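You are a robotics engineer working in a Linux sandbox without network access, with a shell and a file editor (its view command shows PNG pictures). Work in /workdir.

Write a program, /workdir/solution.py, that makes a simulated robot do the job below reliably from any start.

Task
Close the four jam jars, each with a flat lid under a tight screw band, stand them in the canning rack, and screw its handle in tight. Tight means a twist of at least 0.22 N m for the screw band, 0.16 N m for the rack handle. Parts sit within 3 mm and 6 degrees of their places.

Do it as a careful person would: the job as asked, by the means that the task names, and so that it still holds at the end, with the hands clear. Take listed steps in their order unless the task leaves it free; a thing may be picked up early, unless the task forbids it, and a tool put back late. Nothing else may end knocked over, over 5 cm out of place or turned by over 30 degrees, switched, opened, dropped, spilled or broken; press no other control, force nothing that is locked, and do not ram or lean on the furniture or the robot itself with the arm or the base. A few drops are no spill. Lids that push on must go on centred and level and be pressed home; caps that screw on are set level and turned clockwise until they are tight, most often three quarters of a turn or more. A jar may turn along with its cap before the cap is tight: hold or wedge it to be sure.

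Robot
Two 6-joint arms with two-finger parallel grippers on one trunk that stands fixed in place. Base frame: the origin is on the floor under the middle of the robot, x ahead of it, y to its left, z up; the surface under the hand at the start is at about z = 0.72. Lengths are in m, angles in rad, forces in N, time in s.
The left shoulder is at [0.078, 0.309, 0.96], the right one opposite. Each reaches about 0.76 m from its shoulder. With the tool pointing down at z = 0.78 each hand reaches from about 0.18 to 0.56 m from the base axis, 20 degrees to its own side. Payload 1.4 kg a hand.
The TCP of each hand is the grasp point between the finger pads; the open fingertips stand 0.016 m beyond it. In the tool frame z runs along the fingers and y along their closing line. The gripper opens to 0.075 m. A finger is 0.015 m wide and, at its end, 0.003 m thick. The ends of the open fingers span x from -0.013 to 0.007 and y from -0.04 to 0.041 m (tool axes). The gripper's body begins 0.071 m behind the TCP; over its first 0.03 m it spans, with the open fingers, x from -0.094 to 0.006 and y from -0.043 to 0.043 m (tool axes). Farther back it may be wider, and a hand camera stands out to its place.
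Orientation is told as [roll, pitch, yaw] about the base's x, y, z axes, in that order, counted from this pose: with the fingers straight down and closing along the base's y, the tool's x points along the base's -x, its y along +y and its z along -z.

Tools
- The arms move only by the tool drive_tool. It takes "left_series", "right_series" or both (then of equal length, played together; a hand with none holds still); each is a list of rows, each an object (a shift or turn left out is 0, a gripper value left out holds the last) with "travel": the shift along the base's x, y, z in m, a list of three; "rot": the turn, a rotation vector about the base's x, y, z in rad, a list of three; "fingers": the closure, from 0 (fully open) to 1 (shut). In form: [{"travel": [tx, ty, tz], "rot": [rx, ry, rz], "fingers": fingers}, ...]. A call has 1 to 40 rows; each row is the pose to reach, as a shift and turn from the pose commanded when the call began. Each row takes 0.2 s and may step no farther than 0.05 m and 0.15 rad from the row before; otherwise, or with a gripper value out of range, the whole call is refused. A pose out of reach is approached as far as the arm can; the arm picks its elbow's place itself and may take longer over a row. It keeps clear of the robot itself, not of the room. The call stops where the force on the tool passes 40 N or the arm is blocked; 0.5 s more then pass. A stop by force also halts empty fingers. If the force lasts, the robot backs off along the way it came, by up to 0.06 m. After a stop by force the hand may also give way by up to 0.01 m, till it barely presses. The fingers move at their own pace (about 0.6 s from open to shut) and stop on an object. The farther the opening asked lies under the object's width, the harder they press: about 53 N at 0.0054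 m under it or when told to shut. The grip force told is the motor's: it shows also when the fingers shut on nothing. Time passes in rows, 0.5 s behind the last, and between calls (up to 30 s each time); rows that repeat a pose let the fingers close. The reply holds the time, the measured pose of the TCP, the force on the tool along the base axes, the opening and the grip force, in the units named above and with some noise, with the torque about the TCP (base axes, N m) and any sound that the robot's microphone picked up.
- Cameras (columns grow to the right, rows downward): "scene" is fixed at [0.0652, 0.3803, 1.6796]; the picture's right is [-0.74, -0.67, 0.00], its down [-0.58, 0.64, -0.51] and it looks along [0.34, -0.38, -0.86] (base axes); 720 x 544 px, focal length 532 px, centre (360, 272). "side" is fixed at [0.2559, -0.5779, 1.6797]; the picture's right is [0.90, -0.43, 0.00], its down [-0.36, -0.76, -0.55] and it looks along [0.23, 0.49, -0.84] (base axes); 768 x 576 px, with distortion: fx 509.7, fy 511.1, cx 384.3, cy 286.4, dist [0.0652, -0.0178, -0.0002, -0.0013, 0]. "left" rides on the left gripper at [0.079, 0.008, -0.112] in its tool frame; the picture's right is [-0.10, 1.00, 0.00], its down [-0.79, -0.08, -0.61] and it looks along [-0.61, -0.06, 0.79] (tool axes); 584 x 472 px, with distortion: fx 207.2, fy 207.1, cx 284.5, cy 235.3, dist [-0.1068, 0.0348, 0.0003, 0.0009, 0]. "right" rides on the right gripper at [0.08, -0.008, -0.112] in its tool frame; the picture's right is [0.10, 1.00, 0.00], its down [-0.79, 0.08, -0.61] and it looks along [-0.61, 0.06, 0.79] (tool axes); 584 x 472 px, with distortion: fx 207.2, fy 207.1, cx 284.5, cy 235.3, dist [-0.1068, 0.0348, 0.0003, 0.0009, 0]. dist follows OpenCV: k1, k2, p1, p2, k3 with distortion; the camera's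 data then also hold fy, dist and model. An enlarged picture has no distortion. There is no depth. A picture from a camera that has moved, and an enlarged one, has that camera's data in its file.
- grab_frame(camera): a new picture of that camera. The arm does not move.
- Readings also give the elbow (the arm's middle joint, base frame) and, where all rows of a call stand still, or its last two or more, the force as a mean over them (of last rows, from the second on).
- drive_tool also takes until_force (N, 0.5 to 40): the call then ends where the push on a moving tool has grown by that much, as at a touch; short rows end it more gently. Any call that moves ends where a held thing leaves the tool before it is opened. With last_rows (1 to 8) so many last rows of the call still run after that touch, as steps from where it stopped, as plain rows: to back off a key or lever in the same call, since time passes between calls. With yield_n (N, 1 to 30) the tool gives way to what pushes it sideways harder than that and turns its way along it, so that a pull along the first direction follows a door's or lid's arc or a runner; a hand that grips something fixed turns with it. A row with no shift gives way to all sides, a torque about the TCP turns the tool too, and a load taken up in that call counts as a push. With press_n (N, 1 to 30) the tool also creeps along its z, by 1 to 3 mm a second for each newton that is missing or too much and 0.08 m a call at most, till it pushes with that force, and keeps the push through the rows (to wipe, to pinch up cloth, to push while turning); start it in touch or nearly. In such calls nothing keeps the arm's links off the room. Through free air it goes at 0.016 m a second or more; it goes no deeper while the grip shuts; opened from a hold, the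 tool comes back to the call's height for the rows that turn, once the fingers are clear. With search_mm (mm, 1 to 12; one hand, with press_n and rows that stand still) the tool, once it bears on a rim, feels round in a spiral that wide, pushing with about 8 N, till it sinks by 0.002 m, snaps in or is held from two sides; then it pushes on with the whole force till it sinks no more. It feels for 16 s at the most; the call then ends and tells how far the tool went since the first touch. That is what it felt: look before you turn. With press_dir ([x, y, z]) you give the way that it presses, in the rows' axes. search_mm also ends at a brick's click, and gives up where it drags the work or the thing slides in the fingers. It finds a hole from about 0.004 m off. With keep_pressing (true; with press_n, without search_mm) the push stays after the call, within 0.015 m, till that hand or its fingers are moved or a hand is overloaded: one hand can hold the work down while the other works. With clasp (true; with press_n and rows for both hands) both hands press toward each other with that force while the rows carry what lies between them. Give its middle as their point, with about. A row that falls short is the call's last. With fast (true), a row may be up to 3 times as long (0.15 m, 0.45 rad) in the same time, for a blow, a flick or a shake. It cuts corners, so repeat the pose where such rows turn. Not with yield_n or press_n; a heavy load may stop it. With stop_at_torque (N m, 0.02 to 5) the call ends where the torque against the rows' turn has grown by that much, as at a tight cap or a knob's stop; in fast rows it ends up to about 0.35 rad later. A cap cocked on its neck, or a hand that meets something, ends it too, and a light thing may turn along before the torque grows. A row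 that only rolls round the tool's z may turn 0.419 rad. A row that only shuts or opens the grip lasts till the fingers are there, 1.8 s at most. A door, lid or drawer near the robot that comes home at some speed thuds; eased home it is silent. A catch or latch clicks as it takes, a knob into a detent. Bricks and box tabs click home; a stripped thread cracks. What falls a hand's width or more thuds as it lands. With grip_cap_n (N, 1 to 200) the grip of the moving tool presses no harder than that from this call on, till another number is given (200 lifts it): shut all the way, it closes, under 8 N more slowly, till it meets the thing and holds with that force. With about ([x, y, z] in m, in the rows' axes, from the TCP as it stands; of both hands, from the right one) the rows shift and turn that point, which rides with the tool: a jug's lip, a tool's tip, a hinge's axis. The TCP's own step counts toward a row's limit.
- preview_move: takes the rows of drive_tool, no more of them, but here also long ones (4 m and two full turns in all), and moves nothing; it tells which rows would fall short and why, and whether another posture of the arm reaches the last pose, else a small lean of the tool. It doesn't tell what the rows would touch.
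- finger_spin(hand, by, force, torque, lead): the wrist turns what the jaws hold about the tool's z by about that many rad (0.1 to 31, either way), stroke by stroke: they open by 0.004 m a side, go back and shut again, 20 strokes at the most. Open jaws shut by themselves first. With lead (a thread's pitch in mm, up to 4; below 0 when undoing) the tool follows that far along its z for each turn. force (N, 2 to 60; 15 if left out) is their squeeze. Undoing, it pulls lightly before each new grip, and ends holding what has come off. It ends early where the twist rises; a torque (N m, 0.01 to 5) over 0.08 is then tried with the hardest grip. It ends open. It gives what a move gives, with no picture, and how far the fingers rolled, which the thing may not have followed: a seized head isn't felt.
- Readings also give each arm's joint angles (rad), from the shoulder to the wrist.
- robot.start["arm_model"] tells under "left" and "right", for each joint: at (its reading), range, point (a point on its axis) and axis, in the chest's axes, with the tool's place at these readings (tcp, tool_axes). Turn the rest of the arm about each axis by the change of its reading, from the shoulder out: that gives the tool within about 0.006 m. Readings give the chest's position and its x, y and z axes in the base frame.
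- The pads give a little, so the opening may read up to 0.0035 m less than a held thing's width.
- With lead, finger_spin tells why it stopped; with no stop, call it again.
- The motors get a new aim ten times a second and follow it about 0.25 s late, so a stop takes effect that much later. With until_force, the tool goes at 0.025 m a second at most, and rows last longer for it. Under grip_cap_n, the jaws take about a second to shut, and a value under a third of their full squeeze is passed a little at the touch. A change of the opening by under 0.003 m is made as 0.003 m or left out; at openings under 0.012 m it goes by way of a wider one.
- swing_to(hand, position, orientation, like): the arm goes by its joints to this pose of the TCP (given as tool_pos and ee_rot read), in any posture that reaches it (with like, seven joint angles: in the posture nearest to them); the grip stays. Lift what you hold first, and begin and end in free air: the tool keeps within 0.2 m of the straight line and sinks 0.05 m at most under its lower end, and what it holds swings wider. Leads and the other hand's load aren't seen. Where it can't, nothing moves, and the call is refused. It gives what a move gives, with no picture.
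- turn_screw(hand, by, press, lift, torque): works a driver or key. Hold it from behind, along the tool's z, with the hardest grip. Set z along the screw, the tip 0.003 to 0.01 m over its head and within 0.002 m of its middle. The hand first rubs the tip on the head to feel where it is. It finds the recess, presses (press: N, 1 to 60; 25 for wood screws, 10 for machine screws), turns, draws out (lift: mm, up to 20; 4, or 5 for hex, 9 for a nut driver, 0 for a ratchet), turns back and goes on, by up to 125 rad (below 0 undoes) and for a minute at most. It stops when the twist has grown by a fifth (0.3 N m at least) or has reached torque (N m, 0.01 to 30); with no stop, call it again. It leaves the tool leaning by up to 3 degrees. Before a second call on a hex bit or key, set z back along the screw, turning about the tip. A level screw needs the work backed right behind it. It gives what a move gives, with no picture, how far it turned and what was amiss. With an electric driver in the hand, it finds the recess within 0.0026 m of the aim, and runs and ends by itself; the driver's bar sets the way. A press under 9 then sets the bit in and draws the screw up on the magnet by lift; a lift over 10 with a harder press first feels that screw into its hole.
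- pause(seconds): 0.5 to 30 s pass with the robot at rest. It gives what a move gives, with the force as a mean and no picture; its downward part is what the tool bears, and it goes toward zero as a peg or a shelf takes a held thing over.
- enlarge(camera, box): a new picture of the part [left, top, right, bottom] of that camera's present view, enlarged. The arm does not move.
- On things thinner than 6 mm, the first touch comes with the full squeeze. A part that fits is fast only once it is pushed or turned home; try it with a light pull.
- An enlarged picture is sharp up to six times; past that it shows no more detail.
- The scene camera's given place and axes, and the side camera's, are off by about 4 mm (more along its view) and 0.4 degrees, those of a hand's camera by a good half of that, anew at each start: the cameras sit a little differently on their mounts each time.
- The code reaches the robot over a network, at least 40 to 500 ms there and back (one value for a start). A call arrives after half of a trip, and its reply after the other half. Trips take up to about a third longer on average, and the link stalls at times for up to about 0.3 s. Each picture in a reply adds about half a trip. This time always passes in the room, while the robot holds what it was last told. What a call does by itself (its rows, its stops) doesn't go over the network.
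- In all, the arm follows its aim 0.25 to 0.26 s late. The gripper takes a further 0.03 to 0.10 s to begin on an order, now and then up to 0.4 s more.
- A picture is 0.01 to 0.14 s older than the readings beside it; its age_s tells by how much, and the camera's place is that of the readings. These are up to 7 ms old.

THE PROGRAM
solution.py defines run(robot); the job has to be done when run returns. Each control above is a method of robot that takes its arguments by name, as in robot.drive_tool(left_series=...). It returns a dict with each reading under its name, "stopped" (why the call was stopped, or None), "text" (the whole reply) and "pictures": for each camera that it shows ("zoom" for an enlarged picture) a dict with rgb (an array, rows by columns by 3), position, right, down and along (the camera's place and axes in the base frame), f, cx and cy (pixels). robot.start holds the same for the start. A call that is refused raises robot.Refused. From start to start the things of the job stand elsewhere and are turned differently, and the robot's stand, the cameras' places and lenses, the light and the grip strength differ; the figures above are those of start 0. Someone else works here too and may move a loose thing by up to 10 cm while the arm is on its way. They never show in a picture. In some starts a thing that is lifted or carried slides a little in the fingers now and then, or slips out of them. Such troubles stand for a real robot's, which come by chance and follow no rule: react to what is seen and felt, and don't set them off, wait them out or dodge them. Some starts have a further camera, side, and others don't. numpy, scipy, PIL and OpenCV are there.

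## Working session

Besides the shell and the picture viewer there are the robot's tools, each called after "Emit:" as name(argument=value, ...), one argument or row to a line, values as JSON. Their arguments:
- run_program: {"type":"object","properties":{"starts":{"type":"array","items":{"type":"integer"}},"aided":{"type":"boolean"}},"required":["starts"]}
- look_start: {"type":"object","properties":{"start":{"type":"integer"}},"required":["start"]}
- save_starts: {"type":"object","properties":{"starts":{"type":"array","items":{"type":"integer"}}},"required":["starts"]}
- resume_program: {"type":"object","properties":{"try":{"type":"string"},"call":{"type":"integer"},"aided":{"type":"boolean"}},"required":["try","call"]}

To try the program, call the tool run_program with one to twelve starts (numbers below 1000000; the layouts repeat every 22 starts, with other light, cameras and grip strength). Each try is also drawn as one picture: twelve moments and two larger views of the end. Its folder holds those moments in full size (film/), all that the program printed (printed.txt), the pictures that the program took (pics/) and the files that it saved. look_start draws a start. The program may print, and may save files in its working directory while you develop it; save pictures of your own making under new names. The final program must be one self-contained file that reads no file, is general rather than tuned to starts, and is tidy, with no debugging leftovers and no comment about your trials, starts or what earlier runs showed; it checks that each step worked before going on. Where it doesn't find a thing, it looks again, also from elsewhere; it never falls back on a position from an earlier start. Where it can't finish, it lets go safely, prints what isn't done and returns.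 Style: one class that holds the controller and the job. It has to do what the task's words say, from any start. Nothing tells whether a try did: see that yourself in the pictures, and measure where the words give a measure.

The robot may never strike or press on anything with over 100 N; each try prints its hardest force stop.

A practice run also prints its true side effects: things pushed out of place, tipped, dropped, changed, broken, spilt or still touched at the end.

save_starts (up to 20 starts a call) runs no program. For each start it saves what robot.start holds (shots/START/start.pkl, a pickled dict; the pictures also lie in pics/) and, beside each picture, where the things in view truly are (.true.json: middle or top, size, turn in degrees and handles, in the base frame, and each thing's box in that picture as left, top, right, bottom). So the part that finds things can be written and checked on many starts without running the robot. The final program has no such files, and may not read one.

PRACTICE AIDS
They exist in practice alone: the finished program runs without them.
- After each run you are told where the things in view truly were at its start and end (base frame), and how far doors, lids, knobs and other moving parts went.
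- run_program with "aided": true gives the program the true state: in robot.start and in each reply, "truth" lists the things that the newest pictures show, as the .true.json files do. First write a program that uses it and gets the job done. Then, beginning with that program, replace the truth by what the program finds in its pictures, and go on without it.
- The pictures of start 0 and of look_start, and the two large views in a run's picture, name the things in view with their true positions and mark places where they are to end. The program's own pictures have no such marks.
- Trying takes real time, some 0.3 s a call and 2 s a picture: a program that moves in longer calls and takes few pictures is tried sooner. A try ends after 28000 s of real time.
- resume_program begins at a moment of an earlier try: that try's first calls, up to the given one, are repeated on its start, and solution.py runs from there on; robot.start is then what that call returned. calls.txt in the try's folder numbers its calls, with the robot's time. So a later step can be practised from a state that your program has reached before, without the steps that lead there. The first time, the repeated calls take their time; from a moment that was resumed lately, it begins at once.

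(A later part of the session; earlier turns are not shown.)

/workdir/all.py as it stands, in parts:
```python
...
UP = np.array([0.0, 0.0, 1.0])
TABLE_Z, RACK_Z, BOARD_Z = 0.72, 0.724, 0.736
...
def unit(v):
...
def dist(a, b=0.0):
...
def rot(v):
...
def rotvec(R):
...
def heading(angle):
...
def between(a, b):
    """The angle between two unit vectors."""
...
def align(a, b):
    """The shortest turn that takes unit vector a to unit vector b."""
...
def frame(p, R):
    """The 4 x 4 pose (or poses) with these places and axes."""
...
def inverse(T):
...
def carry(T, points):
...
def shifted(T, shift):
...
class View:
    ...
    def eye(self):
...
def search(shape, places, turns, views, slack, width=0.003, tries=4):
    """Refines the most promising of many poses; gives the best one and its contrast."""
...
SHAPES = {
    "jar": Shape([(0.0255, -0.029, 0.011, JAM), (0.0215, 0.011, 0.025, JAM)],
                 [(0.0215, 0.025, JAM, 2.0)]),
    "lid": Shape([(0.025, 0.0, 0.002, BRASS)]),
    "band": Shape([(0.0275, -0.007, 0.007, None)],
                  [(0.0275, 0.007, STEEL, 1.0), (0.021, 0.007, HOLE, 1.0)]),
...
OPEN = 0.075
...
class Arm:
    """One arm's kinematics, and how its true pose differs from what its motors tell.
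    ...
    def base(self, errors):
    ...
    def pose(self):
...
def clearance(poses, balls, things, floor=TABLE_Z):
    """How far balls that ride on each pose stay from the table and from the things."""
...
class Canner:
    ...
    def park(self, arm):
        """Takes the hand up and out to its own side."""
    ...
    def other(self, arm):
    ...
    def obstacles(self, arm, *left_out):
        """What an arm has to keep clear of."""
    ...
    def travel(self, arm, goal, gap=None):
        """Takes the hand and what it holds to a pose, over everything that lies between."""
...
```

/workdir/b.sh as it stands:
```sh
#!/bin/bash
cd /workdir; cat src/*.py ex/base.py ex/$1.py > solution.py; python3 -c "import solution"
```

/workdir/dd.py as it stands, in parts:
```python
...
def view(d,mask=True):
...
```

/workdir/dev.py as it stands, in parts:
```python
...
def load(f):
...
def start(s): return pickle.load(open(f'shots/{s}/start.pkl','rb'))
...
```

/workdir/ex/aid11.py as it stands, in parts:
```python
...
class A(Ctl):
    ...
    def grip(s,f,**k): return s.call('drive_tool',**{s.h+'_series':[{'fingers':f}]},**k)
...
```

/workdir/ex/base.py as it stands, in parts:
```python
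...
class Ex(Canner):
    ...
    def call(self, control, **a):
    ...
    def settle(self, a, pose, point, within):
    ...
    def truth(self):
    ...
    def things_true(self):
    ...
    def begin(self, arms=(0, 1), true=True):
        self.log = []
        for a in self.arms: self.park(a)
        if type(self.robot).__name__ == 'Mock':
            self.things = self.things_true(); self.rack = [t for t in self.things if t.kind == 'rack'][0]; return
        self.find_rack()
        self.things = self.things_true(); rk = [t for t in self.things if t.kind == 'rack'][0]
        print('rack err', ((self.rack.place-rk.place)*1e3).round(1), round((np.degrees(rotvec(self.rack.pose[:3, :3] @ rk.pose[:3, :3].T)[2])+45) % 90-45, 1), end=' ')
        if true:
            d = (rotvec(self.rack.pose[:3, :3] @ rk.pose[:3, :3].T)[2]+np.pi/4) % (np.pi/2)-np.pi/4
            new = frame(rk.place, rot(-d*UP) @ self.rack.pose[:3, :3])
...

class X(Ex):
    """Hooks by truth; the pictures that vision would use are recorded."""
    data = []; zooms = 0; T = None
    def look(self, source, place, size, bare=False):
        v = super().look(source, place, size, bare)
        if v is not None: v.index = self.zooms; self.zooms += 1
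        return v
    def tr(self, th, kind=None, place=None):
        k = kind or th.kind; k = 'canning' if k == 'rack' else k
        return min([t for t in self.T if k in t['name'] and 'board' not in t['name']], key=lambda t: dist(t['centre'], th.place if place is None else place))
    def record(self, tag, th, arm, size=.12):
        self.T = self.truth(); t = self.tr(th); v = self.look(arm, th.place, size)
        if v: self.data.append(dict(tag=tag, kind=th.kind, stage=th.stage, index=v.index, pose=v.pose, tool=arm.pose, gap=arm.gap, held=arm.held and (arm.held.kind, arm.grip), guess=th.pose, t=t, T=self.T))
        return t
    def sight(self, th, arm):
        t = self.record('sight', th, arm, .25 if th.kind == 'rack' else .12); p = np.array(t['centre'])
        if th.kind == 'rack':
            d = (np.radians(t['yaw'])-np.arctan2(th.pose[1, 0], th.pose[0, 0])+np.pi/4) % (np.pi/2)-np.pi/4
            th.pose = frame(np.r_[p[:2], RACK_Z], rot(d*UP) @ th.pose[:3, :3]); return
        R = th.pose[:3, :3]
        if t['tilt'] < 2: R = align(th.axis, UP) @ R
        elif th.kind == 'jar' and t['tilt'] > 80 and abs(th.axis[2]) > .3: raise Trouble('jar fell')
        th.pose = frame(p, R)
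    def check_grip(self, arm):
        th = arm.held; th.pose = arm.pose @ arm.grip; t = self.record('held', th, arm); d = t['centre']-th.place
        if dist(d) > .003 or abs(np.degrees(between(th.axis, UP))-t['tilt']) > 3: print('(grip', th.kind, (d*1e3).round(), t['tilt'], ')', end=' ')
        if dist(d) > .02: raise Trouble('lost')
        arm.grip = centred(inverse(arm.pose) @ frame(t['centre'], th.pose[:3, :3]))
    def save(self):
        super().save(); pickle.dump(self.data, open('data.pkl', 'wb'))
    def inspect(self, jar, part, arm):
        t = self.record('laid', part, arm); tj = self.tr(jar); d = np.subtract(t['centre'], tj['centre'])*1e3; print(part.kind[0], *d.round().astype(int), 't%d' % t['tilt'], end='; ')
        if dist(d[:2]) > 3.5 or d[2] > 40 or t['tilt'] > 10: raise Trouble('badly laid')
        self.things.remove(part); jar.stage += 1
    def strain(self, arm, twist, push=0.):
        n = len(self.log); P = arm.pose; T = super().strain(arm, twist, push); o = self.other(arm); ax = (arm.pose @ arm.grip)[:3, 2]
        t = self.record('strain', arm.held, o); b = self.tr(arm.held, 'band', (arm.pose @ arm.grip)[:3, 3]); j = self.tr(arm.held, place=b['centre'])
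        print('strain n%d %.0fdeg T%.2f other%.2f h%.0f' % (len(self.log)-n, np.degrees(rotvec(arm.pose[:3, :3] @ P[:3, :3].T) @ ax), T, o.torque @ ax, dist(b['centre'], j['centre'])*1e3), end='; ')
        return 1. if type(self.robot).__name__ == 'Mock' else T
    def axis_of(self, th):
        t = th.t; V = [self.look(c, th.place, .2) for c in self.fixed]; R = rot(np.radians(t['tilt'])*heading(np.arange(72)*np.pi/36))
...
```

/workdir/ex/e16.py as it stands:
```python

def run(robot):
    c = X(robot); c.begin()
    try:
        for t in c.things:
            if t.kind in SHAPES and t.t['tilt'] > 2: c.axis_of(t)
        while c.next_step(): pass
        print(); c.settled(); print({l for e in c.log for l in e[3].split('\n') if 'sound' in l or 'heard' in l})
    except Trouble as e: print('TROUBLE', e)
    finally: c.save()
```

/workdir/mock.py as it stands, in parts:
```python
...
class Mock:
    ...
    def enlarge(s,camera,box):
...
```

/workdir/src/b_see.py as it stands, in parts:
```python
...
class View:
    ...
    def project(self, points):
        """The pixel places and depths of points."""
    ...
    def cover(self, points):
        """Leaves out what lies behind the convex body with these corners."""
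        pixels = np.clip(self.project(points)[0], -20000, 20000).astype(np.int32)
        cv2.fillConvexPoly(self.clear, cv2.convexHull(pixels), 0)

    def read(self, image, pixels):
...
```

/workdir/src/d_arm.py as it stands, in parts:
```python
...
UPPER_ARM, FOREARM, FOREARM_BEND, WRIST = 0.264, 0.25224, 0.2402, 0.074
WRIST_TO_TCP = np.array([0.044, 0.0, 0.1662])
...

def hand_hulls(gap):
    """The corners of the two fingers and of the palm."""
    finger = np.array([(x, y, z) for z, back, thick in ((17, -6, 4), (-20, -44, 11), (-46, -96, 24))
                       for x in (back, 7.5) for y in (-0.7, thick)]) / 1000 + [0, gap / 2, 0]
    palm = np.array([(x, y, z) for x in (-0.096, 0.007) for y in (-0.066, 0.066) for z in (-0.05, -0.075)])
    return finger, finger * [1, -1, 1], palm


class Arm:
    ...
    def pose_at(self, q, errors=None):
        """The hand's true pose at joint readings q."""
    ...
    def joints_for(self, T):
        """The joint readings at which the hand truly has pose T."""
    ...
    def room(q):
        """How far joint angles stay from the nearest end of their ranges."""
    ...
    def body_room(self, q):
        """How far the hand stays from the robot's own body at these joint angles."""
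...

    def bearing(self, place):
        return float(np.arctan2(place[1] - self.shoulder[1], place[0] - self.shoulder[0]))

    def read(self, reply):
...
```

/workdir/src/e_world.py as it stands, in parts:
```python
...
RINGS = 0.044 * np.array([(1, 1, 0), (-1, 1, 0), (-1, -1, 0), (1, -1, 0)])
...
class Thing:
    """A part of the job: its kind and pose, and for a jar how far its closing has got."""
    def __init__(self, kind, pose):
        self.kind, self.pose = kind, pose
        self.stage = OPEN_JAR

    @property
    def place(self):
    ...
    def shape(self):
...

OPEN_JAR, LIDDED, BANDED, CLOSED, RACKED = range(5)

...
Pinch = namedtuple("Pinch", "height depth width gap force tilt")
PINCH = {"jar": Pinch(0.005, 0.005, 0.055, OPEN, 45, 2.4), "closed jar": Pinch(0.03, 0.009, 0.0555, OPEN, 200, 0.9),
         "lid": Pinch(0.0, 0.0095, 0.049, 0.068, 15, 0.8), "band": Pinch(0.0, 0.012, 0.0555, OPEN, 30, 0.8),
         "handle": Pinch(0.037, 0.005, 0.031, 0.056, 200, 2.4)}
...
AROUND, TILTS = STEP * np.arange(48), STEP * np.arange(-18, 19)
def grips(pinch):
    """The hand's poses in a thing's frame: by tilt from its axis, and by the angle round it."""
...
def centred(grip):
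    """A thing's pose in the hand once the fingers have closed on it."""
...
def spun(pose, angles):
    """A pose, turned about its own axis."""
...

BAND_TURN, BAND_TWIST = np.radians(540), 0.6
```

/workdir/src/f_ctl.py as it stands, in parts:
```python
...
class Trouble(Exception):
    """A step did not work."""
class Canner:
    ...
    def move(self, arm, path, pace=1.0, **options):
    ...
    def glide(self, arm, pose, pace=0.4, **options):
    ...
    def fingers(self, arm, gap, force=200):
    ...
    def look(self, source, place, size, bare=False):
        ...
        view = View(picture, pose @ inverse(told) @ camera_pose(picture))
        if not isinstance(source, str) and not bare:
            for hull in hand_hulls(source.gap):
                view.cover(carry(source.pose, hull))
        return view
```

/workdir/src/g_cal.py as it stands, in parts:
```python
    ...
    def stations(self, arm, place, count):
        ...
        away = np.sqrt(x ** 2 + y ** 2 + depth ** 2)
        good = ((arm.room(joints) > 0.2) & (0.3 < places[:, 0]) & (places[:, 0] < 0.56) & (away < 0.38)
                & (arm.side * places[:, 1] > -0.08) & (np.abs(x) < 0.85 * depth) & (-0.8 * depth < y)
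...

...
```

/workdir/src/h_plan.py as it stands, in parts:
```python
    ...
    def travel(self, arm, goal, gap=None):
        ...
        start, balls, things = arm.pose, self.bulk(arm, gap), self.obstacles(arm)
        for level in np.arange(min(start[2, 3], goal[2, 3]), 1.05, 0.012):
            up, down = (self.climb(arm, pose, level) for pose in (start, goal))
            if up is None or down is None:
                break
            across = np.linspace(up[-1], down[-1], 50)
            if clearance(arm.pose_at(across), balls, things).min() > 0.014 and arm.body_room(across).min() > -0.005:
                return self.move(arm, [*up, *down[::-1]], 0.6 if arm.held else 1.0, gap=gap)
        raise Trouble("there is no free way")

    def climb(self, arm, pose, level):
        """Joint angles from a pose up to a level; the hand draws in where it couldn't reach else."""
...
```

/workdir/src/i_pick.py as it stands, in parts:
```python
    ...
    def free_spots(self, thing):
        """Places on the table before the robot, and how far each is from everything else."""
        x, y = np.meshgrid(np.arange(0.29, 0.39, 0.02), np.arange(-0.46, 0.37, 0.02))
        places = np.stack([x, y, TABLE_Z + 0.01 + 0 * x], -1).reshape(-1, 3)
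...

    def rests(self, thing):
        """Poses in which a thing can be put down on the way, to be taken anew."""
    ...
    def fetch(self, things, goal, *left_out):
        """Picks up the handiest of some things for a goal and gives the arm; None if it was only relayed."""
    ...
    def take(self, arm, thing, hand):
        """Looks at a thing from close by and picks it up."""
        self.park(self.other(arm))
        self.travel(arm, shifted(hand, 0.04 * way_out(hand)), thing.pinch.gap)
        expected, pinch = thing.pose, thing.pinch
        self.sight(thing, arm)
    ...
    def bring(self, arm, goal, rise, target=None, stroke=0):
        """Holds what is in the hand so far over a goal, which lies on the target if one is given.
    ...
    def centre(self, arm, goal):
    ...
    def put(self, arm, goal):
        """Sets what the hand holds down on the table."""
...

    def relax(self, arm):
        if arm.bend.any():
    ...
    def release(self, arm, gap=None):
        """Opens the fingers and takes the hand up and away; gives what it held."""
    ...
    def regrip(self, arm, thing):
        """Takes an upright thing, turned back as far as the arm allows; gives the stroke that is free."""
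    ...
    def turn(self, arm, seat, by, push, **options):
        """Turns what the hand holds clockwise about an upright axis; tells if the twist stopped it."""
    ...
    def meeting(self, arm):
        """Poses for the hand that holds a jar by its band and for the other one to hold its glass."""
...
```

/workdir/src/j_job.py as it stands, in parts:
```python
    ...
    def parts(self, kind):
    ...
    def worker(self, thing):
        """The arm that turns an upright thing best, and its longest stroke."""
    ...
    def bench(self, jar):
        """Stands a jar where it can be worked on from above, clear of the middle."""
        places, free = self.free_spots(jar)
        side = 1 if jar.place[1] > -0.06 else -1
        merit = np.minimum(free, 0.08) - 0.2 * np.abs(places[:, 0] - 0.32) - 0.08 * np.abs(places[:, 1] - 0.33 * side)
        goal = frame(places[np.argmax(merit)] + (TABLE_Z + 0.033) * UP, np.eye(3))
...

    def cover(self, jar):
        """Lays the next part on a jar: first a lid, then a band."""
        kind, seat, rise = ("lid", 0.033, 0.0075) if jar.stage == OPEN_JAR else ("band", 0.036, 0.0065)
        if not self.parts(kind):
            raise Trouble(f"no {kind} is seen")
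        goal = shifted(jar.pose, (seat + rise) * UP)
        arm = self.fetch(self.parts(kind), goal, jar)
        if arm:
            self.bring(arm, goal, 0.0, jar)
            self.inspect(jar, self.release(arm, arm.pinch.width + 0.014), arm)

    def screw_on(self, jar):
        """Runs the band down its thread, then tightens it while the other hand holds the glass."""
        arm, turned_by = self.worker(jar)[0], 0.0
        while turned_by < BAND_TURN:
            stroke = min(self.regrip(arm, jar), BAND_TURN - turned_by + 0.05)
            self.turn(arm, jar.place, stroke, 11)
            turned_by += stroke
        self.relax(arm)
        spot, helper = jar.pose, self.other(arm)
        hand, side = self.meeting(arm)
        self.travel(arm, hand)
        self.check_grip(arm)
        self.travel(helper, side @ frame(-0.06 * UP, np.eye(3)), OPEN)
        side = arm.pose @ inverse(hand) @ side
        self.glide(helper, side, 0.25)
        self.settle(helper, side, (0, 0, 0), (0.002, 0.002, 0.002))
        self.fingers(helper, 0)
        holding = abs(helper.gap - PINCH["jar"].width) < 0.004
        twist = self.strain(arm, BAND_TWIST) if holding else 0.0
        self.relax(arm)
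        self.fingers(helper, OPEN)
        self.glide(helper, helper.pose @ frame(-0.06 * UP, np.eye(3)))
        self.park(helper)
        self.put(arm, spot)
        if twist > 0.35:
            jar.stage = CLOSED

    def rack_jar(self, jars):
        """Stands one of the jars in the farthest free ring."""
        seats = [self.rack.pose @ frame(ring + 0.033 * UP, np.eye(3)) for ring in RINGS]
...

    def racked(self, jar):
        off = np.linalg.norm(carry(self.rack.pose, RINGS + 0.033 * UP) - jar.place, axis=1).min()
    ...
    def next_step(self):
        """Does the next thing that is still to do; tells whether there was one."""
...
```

View /workdir/v/m.png

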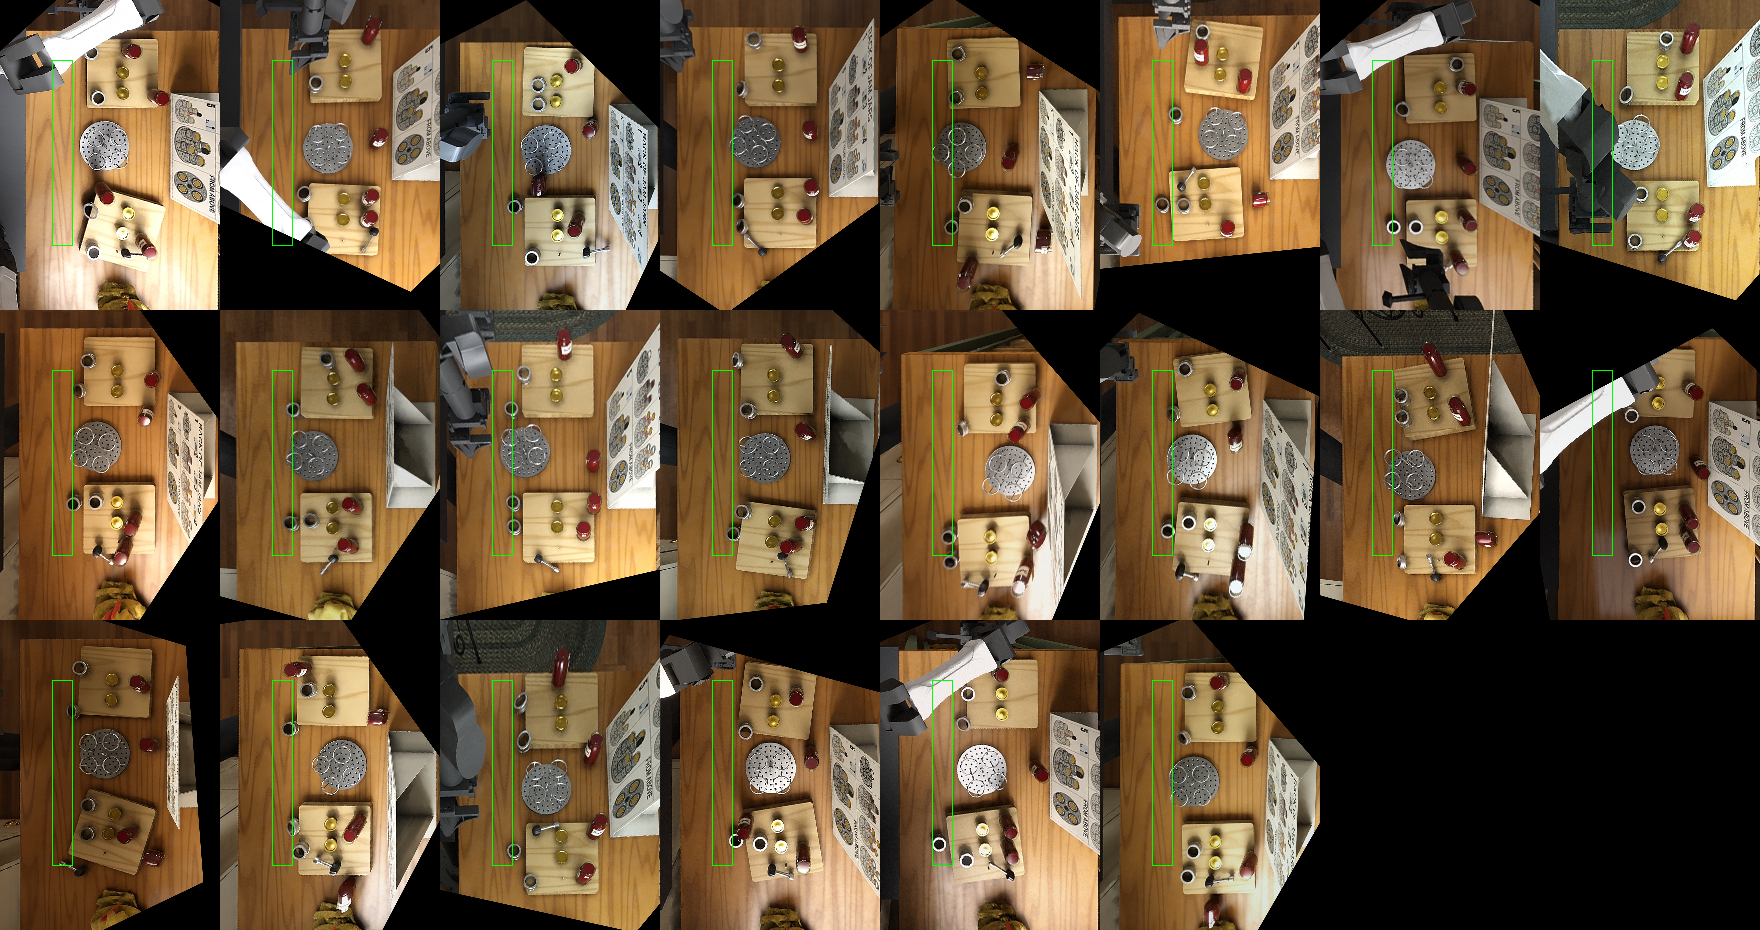

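```bash
cd /workdir
python3 - <<'E'
import re
def sub(f,a,b):
    s=open(f).read(); assert s.count(a)==1,(f,a,s.count(a)); open(f,'w').write(s.replace(a,b))
sub('src/g_cal.py',"good = ((arm.room(joints) > 0.2) & (0.3 < places[:, 0]) & (places[:, 0] < 0.56) & (away < 0.38)",
 "good = ((arm.room(joints) > 0.2) & (arm.body_room(joints) > 0.02) & (0.3 < places[:, 0])\n                & (places[:, 0] < 0.56) & (away < 0.38)")
sub('src/h_plan.py','''        for level in np.arange(min(start[2, 3], goal[2, 3]), 1.05, 0.012):
            up, down = (self.climb(arm, pose, level) for pose in (start, goal))
            if up is None or down is None:
                break
            across = np.linspace(up[-1], down[-1], 50)
            if clearance(arm.pose_at(across), balls, things).min() > 0.014 and arm.body_room(across).min() > -0.005:
                return self.move(arm, [*up, *down[::-1]], 0.6 if arm.held else 1.0, gap=gap)
        raise Trouble("there is no free way")
''','''        for detour in (0.0, 0.06, 0.12):
            for level in np.arange(min(start[2, 3], goal[2, 3]), 1.05, 0.012):
                up, down = (self.climb(arm, pose, level) for pose in (start, goal))
                if up is None or down is None:
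                    break
                halfway = arm.joints_for(shifted(arm.pose_at((up[-1] + down[-1]) / 2), [detour, 0, 0]))
                across = np.vstack([np.linspace(up[-1], halfway, 25), np.linspace(halfway, down[-1], 25)])
                if (clearance(arm.pose_at(across), balls, things).min() > 0.014
                        and min(arm.body_room(across).min() + 0.005, arm.room(halfway)) > 0):
                    return self.move(arm, [*up, halfway, *down[::-1]], 0.6 if arm.held else 1.0, gap=gap)
        raise Trouble("there is no free way")
''')
sub('src/i_pick.py',"np.arange(-0.46, 0.37, 0.02))","np.arange(-0.46, 0.29, 0.02))")
sub('src/d_arm.py','''def hand_hulls(gap):
    """The corners of the two fingers and of the palm."""
    finger = np.array([(x, y, z) for z, back, thick in ((17, -6, 4), (-20, -44, 11), (-46, -96, 24))
                       for x in (back, 7.5) for y in (-0.7, thick)]) / 1000 + [0, gap / 2, 0]
    palm = np.array([(x, y, z) for x in (-0.096, 0.007) for y in (-0.066, 0.066) for z in (-0.05, -0.075)])
    return finger, finger * [1, -1, 1], palm
''','''def box(*spans):
    return np.stack(np.meshgrid(*spans), -1).reshape(-1, 3)


def hand_hulls(gap):
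    """The corners of the two fingers, the palm, the wrist and the camera's bracket."""
    finger = np.vstack([box((back, 7.5), (-0.7, thick), z)
                        for z, back, thick in ((17, -6, 4), (-20, -44, 11), (-46, -96, 24))]) + [0, 500 * gap, 0]
    return [hull / 1000 for hull in (finger, finger * [1, -1, 1], box((-96, 7), (-66, 66), (-50, -75)),
                                     box((-80, -8), (-40, 40), (-75, -210)), box((-10, 110), (-28, 28), (-95, -145)))]
''')
sub('src/d_arm.py','''    def bearing(self, place):''','''    def hulls(self):
        """The corners of the convex pieces of the hand and then of the links."""
        swing, shoulder, elbow = self.joints[:3]
        angles = np.array([np.pi / 2, shoulder, shoulder + elbow - FOREARM_BEND])[:, None]
        links = np.sin(angles) * heading(-self.side * swing) + np.cos(angles) * UP
        joints = self.shoulder + np.cumsum(links * [[0.02], [UPPER_ARM], [FOREARM]], 0)
        joints = np.vstack([joints, carry(self.pose, -WRIST_TO_TCP)])[:, None] + box(*[(-0.045, 0.045)] * 3)
        return [carry(self.pose, hull) for hull in hand_hulls(self.gap)] + list(np.hstack([joints[:-1], joints[1:]]))

    def bearing(self, place):''')
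sub('src/b_see.py','''        pixels = np.clip(self.project(points)[0], -20000, 20000).astype(np.int32)
        cv2.fillConvexPoly(self.clear, cv2.convexHull(pixels), 0)
''','''        pixels, depths = self.project(points)
        if depths.min() > 0.01:
            cv2.fillConvexPoly(self.clear, cv2.convexHull(np.clip(pixels, -20000, 20000).astype(np.int32)), 0)
''')
sub('src/f_ctl.py','''        if not isinstance(source, str) and not bare:
            for hull in hand_hulls(source.gap):
                view.cover(carry(source.pose, hull))
''','''        for arm in [] if bare else self.arms:
            for hull in arm.hulls()[:3 if arm is source else None]:
                view.cover(hull)
''')
E
grep -n "box" src/*.py | head; cat runs/020_start0/calls.txt | head -8; ls runs/020_start0 runs/020_start0/pics | head -20
```

```text
src/d_arm.py:39:def box(*spans):
src/d_arm.py:45:    finger = np.vstack([box((back, 7.5), (-0.7, thick), z)
src/d_arm.py:47:    return [hull / 1000 for hull in (finger, finger * [1, -1, 1], box((-96, 7), (-66, 66), (-50, -75)),
src/d_arm.py:48:                                     box((-80, -8), (-40, 40), (-75, -210)), box((-10, 110), (-28, 28), (-95, -145)))]
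src/d_arm.py:162:        joints = np.vstack([joints, carry(self.pose, -WRIST_TO_TCP)])[:, None] + box(*[(-0.045, 0.045)] * 3)
src/e_world.py:71:            return box_distance(np.abs(local) - BOARD_HALF)
src/e_world.py:72:        return np.min([box_distance(np.stack([np.linalg.norm((local - middle)[..., :2], axis=-1) - r,
src/e_world.py:80:def box_distance(beyond):
src/f_ctl.py:129:        box = [float(v) for v in np.r_[pixel - half, pixel + half]]
src/f_ctl.py:130:        picture = self.robot.enlarge(camera=name, box=box)["pictures"]["zoom"]
1 3.8 s drive_tool
2 7.6 s drive_tool
3 7.7 s enlarge
4 8.1 s enlarge
5 8.9 s enlarge
6 9.3 s enlarge
7 10.0 s grab_frame
8 10.1 s grab_frame
runs/020_start0:
calls.txt
film
film.png
pics
printed.txt
solution.py
state.pkl

runs/020_start0/pics:
000_left.json
000_left.png
000_right.json
000_right.png
000_scene.json
000_scene.png
000_side.json
000_side.png
004_zoom.json
004_zoom.png
```

```bash
cd /workdir; python3 - <<'E'
def sub(f,a,b):
    s=open(f).read(); assert s.count(a)==1,(f,a,s.count(a)); open(f,'w').write(s.replace(a,b))
sub('src/f_ctl.py','''        box = [float(v) for v in np.r_[pixel - half, pixel + half]]
        picture = self.robot.enlarge(camera=name, box=box)["pictures"]["zoom"]
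''','''        picture = self.robot.enlarge(camera=name, box=[*pixel - half, *pixel + half])["pictures"]["zoom"]
''')
sub('src/e_world.py','''        self.stage = OPEN_JAR
''','''        self.stage, self.cap, self.screwed = OPEN_JAR, 0.0, 0.0
''')
sub('src/e_world.py','''OPEN_JAR, LIDDED, BANDED, CLOSED, RACKED = range(5)''','''OPEN_JAR, LIDDED, BANDED, CLOSED = range(4)
# how high over a jar's middle a lid lies, a band rests on its thread and a band is home
LID_SEAT, BAND_START, BAND_SEAT = 0.033, 0.036, 0.030''')
sub('src/i_pick.py','''        self.park(self.other(arm))
        self.travel(arm, shifted(hand, 0.04''','''        self.park(self.other(arm))
        self.stow(arm)
        self.travel(arm, shifted(hand, 0.04''')
sub('src/i_pick.py','''    def relax(self, arm):''','''    def stow(self, arm):
        """Frees the hand of what it holds, in whichever way that can be put down."""
        if arm.held:
            self.put(arm, max(self.rests(arm.held), key=lambda rest: rest[2, 2] + 9 * self.ease(
                arm, spun(rest, AROUND) @ inverse(arm.grip), arm.pinch.gap, self.obstacles(arm)).max().clip(-1, 0.3)))

    def insert(self, arm, goal, rise, sink):
        """Lowers what the hand holds so far from over a goal; where it lands on a rim, it tries a little aside."""
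        for aside in PECKS:
            over = shifted(goal, aside + rise * UP)
            if aside.any():
                self.glide(arm, over @ inverse(arm.grip), 0.1)
                self.centre(arm, over)
            self.glide(arm, shifted(over, -sink * UP) @ inverse(arm.grip), 0.1)
            if (arm.pose @ arm.grip)[2, 3] < over[2, 3] - sink + 0.003:
                return shifted(goal, aside)
            self.glide(arm, over @ inverse(arm.grip), 0.1)
        raise Trouble(f"the {arm.held.kind} doesn't go in")

    def relax(self, arm):''')
sub('src/e_world.py','''BAND_TURN, BAND_TWIST''','''PECKS = [np.zeros(3), *(0.002 * heading(np.radians([0, 120, 240, 300, 60, 180])))]
BAND_TURN, BAND_TWIST''')
s=open('src/j_job.py').read()
a=s.index('    def cover(self, jar):'); b=s.index('    def racked(self')
s=s[:a]+'''    def cover(self, jar):
        """Lays the next part on a jar: first a lid, then a band."""
        kind, seat, rise = ("lid", LID_SEAT, 0.0075) if jar.stage == OPEN_JAR else ("band", BAND_START, 0.0065)
        if not self.parts(kind):
            raise Trouble(f"no {kind} is seen")
        goal = shifted(jar.pose, (seat + rise) * UP)
        askew = [part for part in self.parts(kind) if dist(part.place, goal[:3, 3]) < 0.03]
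        arm = self.fetch(askew or self.parts(kind), goal, jar)
        if not arm:
            return
        self.bring(arm, goal, 0.0, jar)
        part = self.release(arm, arm.pinch.width + 0.014)
        for squeezes in range(4):
            self.sight(part, arm)
            off = part.place - jar.place - seat * UP
            if dist(off[:2]) < 0.0018 and off[2] < 0.0025 and between(part.axis, UP) < 0.08:
                self.things.remove(part)
                jar.stage, jar.cap = jar.stage + 1, seat
                return
            if dist(off[:2]) > 0.009 or squeezes == 3:
                raise Trouble(f"the {kind} doesn't sit on its jar")
            self.square(arm, jar, part)

    def square(self, arm, jar, part):
        """Centres a lid or a band by squeezing it together with the glass under it, which is as wide."""
        pinch = part.pinch._replace(height=0.012 if part.kind == "band" else 0.026, depth=0.012, tilt=0.3)
        hands = jar.pose @ grips(pinch).reshape(-1, 4, 4)
        ease = self.ease(arm, hands, OPEN, self.obstacles(arm, jar, part))
        along = np.abs(hands[:, :2, 1] @ unit(part.place[:2] - jar.place[:2]))
        hand = hands[np.argmax(np.where(ease > 0, 0.3 * ease + along - 2 * hands[:, 2, 2], -np.inf))]
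        self.travel(arm, shifted(hand, 0.05 * UP), OPEN)
        self.glide(arm, hand, 0.25)
        self.settle(arm, hand, (0, 0, 0), (0.0015, 0.0015, 0.0015))
        self.fingers(arm, 0, 7)
        self.fingers(arm, OPEN)
        self.glide(arm, shifted(hand, 0.05 * UP))
        self.sight(jar, arm)

    def screw_on(self, jar):
        """Runs the band down its thread, then tightens it while the other hand holds the glass."""
        arm = self.worker(jar)[0]
        self.stow(self.other(arm))
        for _ in range(9):
            stroke = self.regrip(arm, jar)
            if jar.screwed > BAND_TURN and jar.cap < BAND_SEAT + 0.003:
                return self.tighten(arm, jar)
            stroke = min(stroke, max(BAND_TURN - jar.screwed + 0.1, 1.0))
            self.turn(arm, jar.place, stroke, 11)
            jar.screwed += stroke
        raise Trouble("the band doesn't go down its thread")

    def tighten(self, arm, jar):
        """Lifts a jar by its band, takes the glass with the other hand and twists the two against each other."""
        spot, helper, back = jar.pose, self.other(arm), frame(-0.06 * UP, np.eye(3))
        hand, side = self.meeting(arm)
        self.travel(arm, hand)
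        self.check_grip(arm)
        self.travel(helper, side @ back, OPEN)
        side = arm.pose @ inverse(hand) @ side
        try:
            self.glide(helper, side, 0.25)
            self.settle(helper, side, (0, 0, 0), (0.002, 0.002, 0.002))
            self.fingers(helper, 0)
            twist = self.strain(arm, BAND_TWIST) if abs(helper.gap - PINCH["jar"].width) < 0.004 else 0.0
        finally:
            self.relax(arm)
            self.fingers(helper, OPEN)
            self.glide(helper, helper.pose @ back)
        if twist > 0.35:
            jar.stage = CLOSED
        self.park(helper)
        self.put(arm, spot)

    def rack_jar(self, jars):
        """Stands one of the jars in the farthest free ring."""
        seats = [self.rack.pose @ frame(ring + 0.033 * UP, np.eye(3)) for ring in RINGS]
        free = [seat for seat in seats if all(dist(seat[:3, 3], jar.place) > 0.03 for jar in self.parts("jar"))]
        goal = max(free, key=lambda seat: seat[0, 3])
        arm = self.fetch(jars, goal, self.rack)
        if arm:
            goal = self.insert(arm, self.bring(arm, goal, 0.035, self.rack), 0.035, 0.012)
            self.glide(arm, shifted(goal, -0.001 * UP) @ inverse(arm.grip), 0.15)
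            self.sight(self.release(arm), arm)

'''+s[b:]
s=s.replace("0.08 * np.abs(places[:, 1] - 0.33 * side)","0.08 * np.abs(places[:, 1] - 0.3 * side + 0.04)")
s+='''
    def recover(self):
        """Takes the hands clear after a step that failed; what is being carried stays in them."""
        for arm in self.arms:
            self.relax(arm)
            self.call("pause", seconds=0.5)
            if arm.held and abs(arm.gap - arm.pinch.width) > 0.004:
                arm.held = None
            if arm.held and dist((arm.pose @ arm.grip)[:3, 3], arm.held.place) < 0.01:
                self.release(arm)
            elif arm.place[2] < 0.88:
                if not arm.held:
                    self.fingers(arm, OPEN if arm.gap > 0.02 else 0.05)
                self.move(arm, self.climb(arm, arm.pose, arm.place[2] + 0.04), 0.4)
        for arm in self.arms:
            self.park(arm)
'''
open('src/j_job.py','w').write(s)
s=open('ex/base.py').read()
s=s[:s.index('class X(Ex):')]+'''class X(Ex):
    """Hooks by truth; the pictures that vision would use are recorded."""
    data = []; zooms = 0; T = None; rec = True; n = 0
    @property
    def mock(self): return type(self.robot).__name__ == 'Mock'
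    def shot(self, source, place, size):
        v = self.look(source, place, size)
        if v is None: return []
        return [dict(index=self.robot.zooms-1, pose=v.pose, name=getattr(source, 'name', source), hulls=[h for a in self.arms for h in a.hulls()[:3 if a is source else None]])]
    def tr(self, th, kind=None, place=None):
        k = kind or th.kind; k = 'canning' if k == 'rack' else k
        return min([t for t in self.T if k in t['name'] and 'board' not in t['name']], key=lambda t: dist(t['centre'], th.place if place is None else place))
    def record(self, tag, th, arm, size=.12, more=()):
        self.robot.seen = []; V = [v for s in ([arm] if arm else [])+list(more) for v in self.shot(s, th.place, size)]
        if tag != 'again': V += [v for s in self.fixed for v in self.shot(s, th.place, size+.03)]
        self.T = [t for t in self.robot.seen if 'size' in t]; k = 'canning' if th.kind == 'rack' else th.kind
        if not any(k in t['name'] and dist(t['centre'], th.place) < .02 for t in self.T): self.T = self.truth()
        t = self.tr(th)
        self.data.append(dict(tag=tag, kind=th.kind, stage=th.stage, views=V, tool=arm and arm.pose, gap=arm and arm.gap, held=arm and arm.held and (arm.held.kind, arm.grip), guess=th.pose, t=t, T=self.T))
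        return t
    def sight(self, th, arm):
        t = self.record('again' if th.screwed and th.stage == BANDED else 'sight', th, arm, .25 if th.kind == 'rack' else .12); p = np.array(t['centre'])
        if th.kind == 'rack':
            d = (np.radians(t['yaw'])-np.arctan2(th.pose[1, 0], th.pose[0, 0])+np.pi/4) % (np.pi/2)-np.pi/4
            th.pose = frame(np.r_[p[:2], RACK_Z], rot(d*UP) @ th.pose[:3, :3]); return
        if dist(p, th.place) > .02: raise Trouble('%s gone' % th.kind)
        R = th.pose[:3, :3]
        if t['tilt'] < 2: R = align(th.axis, UP) @ R
        th.pose = frame(p, R)
        if abs(np.degrees(between(th.axis, UP))-t['tilt']) > 4 or t['tilt'] > 60: th.t = t; self.axis_of(th, arm)
        if th.stage >= BANDED: th.cap = dist(self.tr(th, 'band')['centre'], p)
        j = self.tr(th, 'jam jar'); d = (p-j['centre'])*1e3
        if th.kind in ('lid', 'band') and dist(d) < 55 and d[2] > 20: print(th.kind[0], *d.round().astype(int), *['t%d' % t['tilt']][:t['tilt']], end='; ')
    def check_grip(self, arm):
        th = arm.held; was = th.pose; th.pose = arm.pose @ arm.grip
        try:
            t = self.record('held', th, arm); d = t['centre']-th.place
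            if dist(d) > .004 or abs(np.degrees(between(th.axis, UP))-t['tilt']) > 4: print('(grip', th.kind, (d*1e3).round(), t['tilt'], ')', end=' ')
            if dist(d) > .02: raise Trouble('lost')
            arm.grip = centred(inverse(arm.pose) @ frame(t['centre'], th.pose[:3, :3]))
        finally: th.pose = was
    def save(self):
        super().save(); pickle.dump(self.data, open('data.pkl', 'wb'))
    def strain(self, arm, twist, push=0.):
        P = arm.pose; T = super().strain(arm, twist, push); o = self.other(arm); ax = (arm.pose @ arm.grip)[:3, 2]
        print('S%.0f %.2f %.2f' % (np.degrees(rotvec(arm.pose[:3, :3] @ P[:3, :3].T) @ ax), T, o.torque @ ax), end='; ')
        return 1. if self.mock else T
    def axis_of(self, th, arm=None):
        t = th.t; R = rot(np.radians(t['tilt'])*heading(np.arange(72)*np.pi/36))
        if self.mock:
            if arm: return
            b = min(self.parts('board'), key=lambda b: dist(b.place, th.place)); d = unit((th.place-b.place)*[1, 1, 0]); th.pose = frame(th.place, rot(np.radians(t['tilt'])*np.cross(UP, d))); return
        V = [v for v in [self.look(c, th.place, .2) for c in list(self.fixed)+[arm][:bool(arm)]] if v]
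        if arm and t['tilt'] > 60: R = R[R[:, :, 2] @ th.axis > .7]
        P, sc = search(th.shape, np.tile(th.place, (len(R), 1)), R, V, [.002]*3+[.03, .03, .1]); th.pose = frame(th.place, align(th.axis, P[:3, 2]) @ th.pose[:3, :3])
    def tiles(self):
        self.data.append(dict(tag='survey', kind=None, stage=None, held=None, T=self.truth(), views=[v for s in self.fixed for y in (-.42, -.1, .22) for v in self.shot(s, np.array([.52, y, .74]), .5)]))
    def survey(self):
        old = self.things; held = [a for a in self.arms if a.held]; self.tiles(); new = self.things_true()
        for t in new:
            if t.kind in SHAPES and t.t['tilt'] > 2: self.axis_of(t)
        for j in [t for t in new if t.kind == 'jar']:
            for k, seat in (('lid', .033), ('band', .033)):
                on = [p for p in new if p.kind == k and dist(p.place, j.place+seat*j.axis) < .005 and p.t['tilt']-j.t['tilt'] < 4]
                if not on: break
                new.remove(on[0]); j.stage += 1; j.cap = dist(on[0].place, j.place)
            o = [o for o in old if o.kind == 'jar' and o.stage >= BANDED]
            if j.stage == BANDED and o: o = min(o, key=lambda o: dist(o.place, j.place)); j.stage, j.screwed = o.stage, o.screwed
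        for a in held:
            new.remove(min([t for t in new if t.kind == a.held.kind], key=lambda t: dist(t.place, a.place))); new.append(a.held)
        rk = [t for t in new if t.kind == 'rack'][0]; new[new.index(rk)] = self.rack; self.things = new; self.sight(self.rack, None)
    def checkpoint(self, name):
        self.n += 1; pickle.dump(dict(calls=self.robot.calls, arms=[{**a.__dict__, 'pinch': a.pinch and tuple(a.pinch), 'held': a.held and self.things.index(a.held)} for a in self.arms], fixed=self.fixed,
            things=[t.__dict__ for t in self.things], cameras={k: {**c, 'rgb': np.zeros(c['rgb'].shape[:2]+(0,))} for k, c in self.cameras.items()}), open('ck_%s.pkl' % name, 'wb'))
    def restore(self, path):
        d = pickle.load(open(path, 'rb')); self.fixed, self.cameras, self.log = d['fixed'], d['cameras'], []; self.things = [Thing(None, None) for t in d['things']]
        for t, v in zip(self.things, d['things']): t.__dict__.update(v)
        self.rack = self.parts('rack')[0]; self.arms = [Arm('left', 1), Arm('right', -1)]
        for a, v in zip(self.arms, d['arms']):
            a.__dict__.update(v); a.pinch = a.pinch and Pinch(*a.pinch); a.held = None if a.held is None else self.things[a.held]
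    def loop(self, tries=8):
        fresh = True
        for _ in range(70):
            try:
                if not fresh: self.recover()
                if not fresh or _ == 0: self.survey()
                fresh = True; self.checkpoint('%04d' % self.robot.calls)
                if not self.next_step(): return True
            except Trouble as e:
                print('[%d %s]' % (self.robot.calls, str(e)[:45]), end=' '); fresh = False; tries -= 1
                if not tries: return False

class Counter:
    def __init__(s, robot): s.r = robot; s.calls = s.zooms = 0; s.seen = []; s.start = robot.start; s.Refused = robot.Refused
    def __getattr__(s, k):
        def f(**a):
            r = getattr(s.r, k)(**a); s.calls += 1; s.zooms += k == 'enlarge'
            if k == 'enlarge': s.seen += r.get('truth', [])
            return r
        return f
'''
s=s.replace("type(self.robot).__name__ == 'Mock'","type(self.robot.r).__name__ == 'Mock'")
open('ex/base.py','w').write(s)
open('ex/e17.py','w').write('''
def run(robot):
    c = X(Counter(robot)); c.begin()
    try:
        if c.loop():
            for a in c.arms: c.park(a)
            c.tiles(); c.checkpoint('racked'); print('RACKED', c.robot.calls)
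            for _ in range(3):
                a = c.fetch(c.parts('handle'), shifted(c.rack.pose, .062*UP), c.rack)
                if a: break
            print('tilt', round(np.degrees(between(a.grip[:3, 2], -UP))), a.grip[0, 2].round(2)); c.checkpoint('handle')
            c.bring(a, shifted(c.rack.pose, .062*UP), .016, c.rack, 12); c.record('over', Thing('handle', a.pose @ a.grip), a, .16)
    except Trouble as e: print('TROUBLE', e)
    finally: c.save()
''')
E
./b.sh e17; time python3 mock.py 1 3 7 2>&1 | cut -c1-700; df -h /workdir | tail -1
```

```text
== mock 1
l 0 0 33; b 0 0 30; S0 0.00 0.00; l 0 0 33; b 0 0 30; S0 0.00 0.00; l 0 0 33; b 0 0 30; S0 0.00 0.00; [517 no lid is within reach] [536 no lid is within reach] [552 no lid is within reach] [568 no lid is within reach] [584 no lid is within reach] [600 no lid is within reach] [616 no lid is within reach] [632 no lid is within reach] calls 415 clock 667
== mock 3
l 0 0 33; b 0 0 30; S0 0.00 0.00; l 0 0 33; b 0 0 30; S0 0.00 0.00; l 0 0 33; b 0 0 30; S0 0.00 0.00; l 0 0 33; b 0 0 30; S0 0.00 0.00; RACKED 689
tilt 60 -0.87
calls 457 clock 975
== mock 7
l 0 0 33; b 0 0 30; S0 0.00 0.00; l 0 0 33; b 0 0 30; S0 0.00 0.00; l 0 0 33; b 0 0 30; S0 0.00 0.00; l 0 0 33; b 0 0 30; S0 0.00 0.00; RACKED 687
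tilt 68 -0.92
calls 455 clock 984
/dev/vda        252G  3.3G   78G   5% /
real	0m40.995s
user	0m47.434s
sys	0m0.721s
```

```bash
cd /workdir; python3 - <<'E'
def sub(f,a,b):
    s=open(f).read(); assert s.count(a)==1,(f,a,s.count(a)); open(f,'w').write(s.replace(a,b))
sub('src/j_job.py',"side = 1 if jar.place[1] > -0.06 else -1","side = 1 if sum(other.place[1] > jar.place[1] for other in self.parts(\"jar\")) < 2 else -1")
sub('src/j_job.py','"""Stands a jar where it can be worked on from above, clear of the middle."""','"""Stands a jar where it can be worked on from above: two go to each side, as the lids do."""')
E
./b.sh e17; (time python3 mock.py 1 6 9 10 18 2 4 2>&1 | sed 's/l 0 0 33; b 0 0 30; S0 0.00 0.00;/./g' | cut -c1-300) > m1.txt 2>&1 & (cd /workdir; python3 mock.py 11 15 19 20 5 8 2>&1 | sed 's/l 0 0 33; b 0 0 30; S0 0.00 0.00;/./g' | cut -c1-300) > m2.txt; wait; cat m1.txt m2.txt
```

```text
== mock 1
. . . [517 no lid is within reach] [536 no lid is within reach] [552 no lid is within reach] [568 no lid is within reach] [584 no lid is within reach] [600 no lid is within reach] [616 no lid is within reach] [632 no lid is within reach] calls 415 clock 667
== mock 6
. . . . RACKED 774
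tilt 68 -0.92
calls 506 clock 1104
== mock 9
. . . . RACKED 688
tilt 60 -0.87
calls 445 clock 937
== mock 10
. . . . RACKED 686
tilt 53 -0.79
calls 443 clock 938
== mock 18
. . . . RACKED 687
tilt 45 0.71
calls 442 clock 964
== mock 2
. . . . RACKED 695
TROUBLE no handle is within reach
calls 441 clock 967
== mock 4
[118 no jar is within reach] [135 no jar is within reach] [148 no jar is within reach] [161 no jar is within reach] [174 no jar is within reach] [187 no jar is within reach] [200 no jar is within reach] [213 no jar is within reach] calls 104 clock 145

real	1m52.986s
user	2m12.640s
sys	0m1.107s
== mock 11
Traceback (most recent call last):
  File "/workdir/mock.py", line 58, in <module>
    for n in sys.argv[1:]: print('== mock',n); m=Mock(int(n)); S.run(m); print('calls',m.n,'clock',round(m.clock))
                                                               ~~~~~^^^
  File "/workdir/solution.py", line 1550, in run
    c = X(Counter(robot)); c.begin()
                           ~~~~~~~^^
  File "/workdir/solution.py", line 1431, in begin
    for a in self.arms: self.park(a)
                        ~~~~~~~~~^^^
  File "/workdir/solution.py", line 901, in park
    self.travel(arm, rest)
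    ~~~~~~~~~~~^^^^^^^^^^^
  File "/workdir/solution.py", line 1006, in travel
    raise Trouble("there is no free way")
solution.Trouble: there is no free way
```

```bash
cd /workdir; cat > t18.py <<'E'
from vis import *
for s in range(40):
    st=start(s); out=[]
    for h,d in(('left',1),('right',-1)):
        a=Arm(h,d); a.read(st); out.append('%s room %.2f body %.3f'%(a.place.round(2),a.room(a.joints),a.body_room(a.joints)))
    if s<22: print(s,*out)
for s in (1,2,4):
  print(s,[(t['name'].split()[-1],t['centre'],t['tilt'],t['yaw']) for t in truth(s) if (t['tilt']>2 and 'band' not in t['name']) or (s==1 and ('lid' in t['name'] or 'jam jar'==t['name'][-7:]))])
E
python3 t18.py
```

```text
0 [0.27 0.44 1.  ] room 0.15 body 0.050 [ 0.25 -0.48  1.02] room 0.07 body 0.090
1 [0.33 0.07 0.94] room 0.29 body 0.053 [ 0.3  -0.55  0.94] room 0.31 body 0.119
2 [0.37 0.14 0.94] room 0.29 body 0.098 [ 0.24 -0.49  1.01] room 0.11 body 0.102
3 [0.32 0.09 0.94] room 0.32 body 0.048 [ 0.24 -0.48  1.02] room 0.08 body 0.091
4 [0.33 0.07 0.94] room 0.30 body 0.052 [ 0.24 -0.49  1.01] room 0.13 body 0.099
5 [0.37 0.14 0.94] room 0.29 body 0.097 [ 0.25 -0.48  0.99] room 0.18 body 0.089
6 [0.29 0.41 0.99] room 0.18 body 0.062 [ 0.35 -0.32  0.94] room 0.38 body 0.118
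7 [0.28 0.43 0.96] room 0.28 body 0.050 [ 0.24 -0.49  1.01] room 0.12 body 0.103
8 [0.27 0.46 1.  ] room 0.14 body 0.069 [ 0.26 -0.47  1.01] room 0.10 body 0.072
9 [0.35 0.5  0.94] room 0.29 body 0.119 [ 0.33 -0.22  1.  ] room 0.16 body 0.074
10 [0.32 0.1  0.94] room 0.35 body 0.046 [ 0.33 -0.22  0.97] room 0.25 body 0.068
11 [0.26 0.09 1.01] room 0.10 body -0.016 [ 0.34 -0.2   0.99] room 0.20 body 0.066
12 [0.37 0.45 0.94] room 0.30 body 0.138 [ 0.27 -0.58  0.94] room 0.32 body 0.085
13 [0.35 0.49 0.94] room 0.28 body 0.116 [ 0.3  -0.56  0.94] room 0.31 body 0.116
14 [0.38 0.45 0.94] room 0.30 body 0.143 [ 0.29 -0.26  1.02] room 0.07 body 0.059
15 [0.28 0.45 0.98] room 0.20 body 0.054 [ 0.31 -0.55  0.94] room 0.30 body 0.122
16 [0.32 0.09 0.94] room 0.33 body 0.047 [ 0.25 -0.48  0.97] room 0.25 body 0.085
17 [0.37 0.13 0.94] room 0.29 body 0.099 [ 0.24 -0.49  0.99] room 0.18 body 0.097
18 [0.39 0.43 0.94] room 0.29 body 0.156 [ 0.2  -0.52  0.98] room 0.24 body 0.089
19 [0.36 0.49 0.94] room 0.30 body 0.122 [ 0.3  -0.56  0.94] room 0.31 body 0.113
20 [0.36 0.49 0.94] room 0.30 body 0.125 [ 0.23 -0.49  1.02] room 0.08 body 0.097
21 [0.38 0.46 0.94] room 0.29 body 0.141 [ 0.22 -0.51  0.99] room 0.18 body 0.091
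1 [('jar', [0.686, -0.055, 0.753], 0, 7.0), ('lid', [0.559, 0.168, 0.747], 0, -88.0), ('jar', [0.646, 0.337, 0.769], 0, 113.0), ('lid', [0.557, 0.248, 0.747], 0, -88.0), ('jar', [0.647, -0.29, 0.769], 0, -77.0), ('lid', [0.557, -0.286, 0.747], 0, -92.0), ('jar', [0.644, -0.37, 0.769], 0, -52.0), ('lid', [0.554, -0.366, 0.747], 0, -92.0), ('handle', [0.654, -0.447, 0.749], 84, -117.0)]
2 [('jar', [0.487, -0.201, 0.748], 88, -179.0), ('handle', [0.708, -0.469, 0.743], 73, -2.0)]
4 [('jar', [0.714, 0.245, 0.747], 90, 95.0), ('jar', [0.757, -0.403, 0.747], 90, -92.0), ('handle', [0.631, -0.427, 0.749], 84, -137.0)]
```

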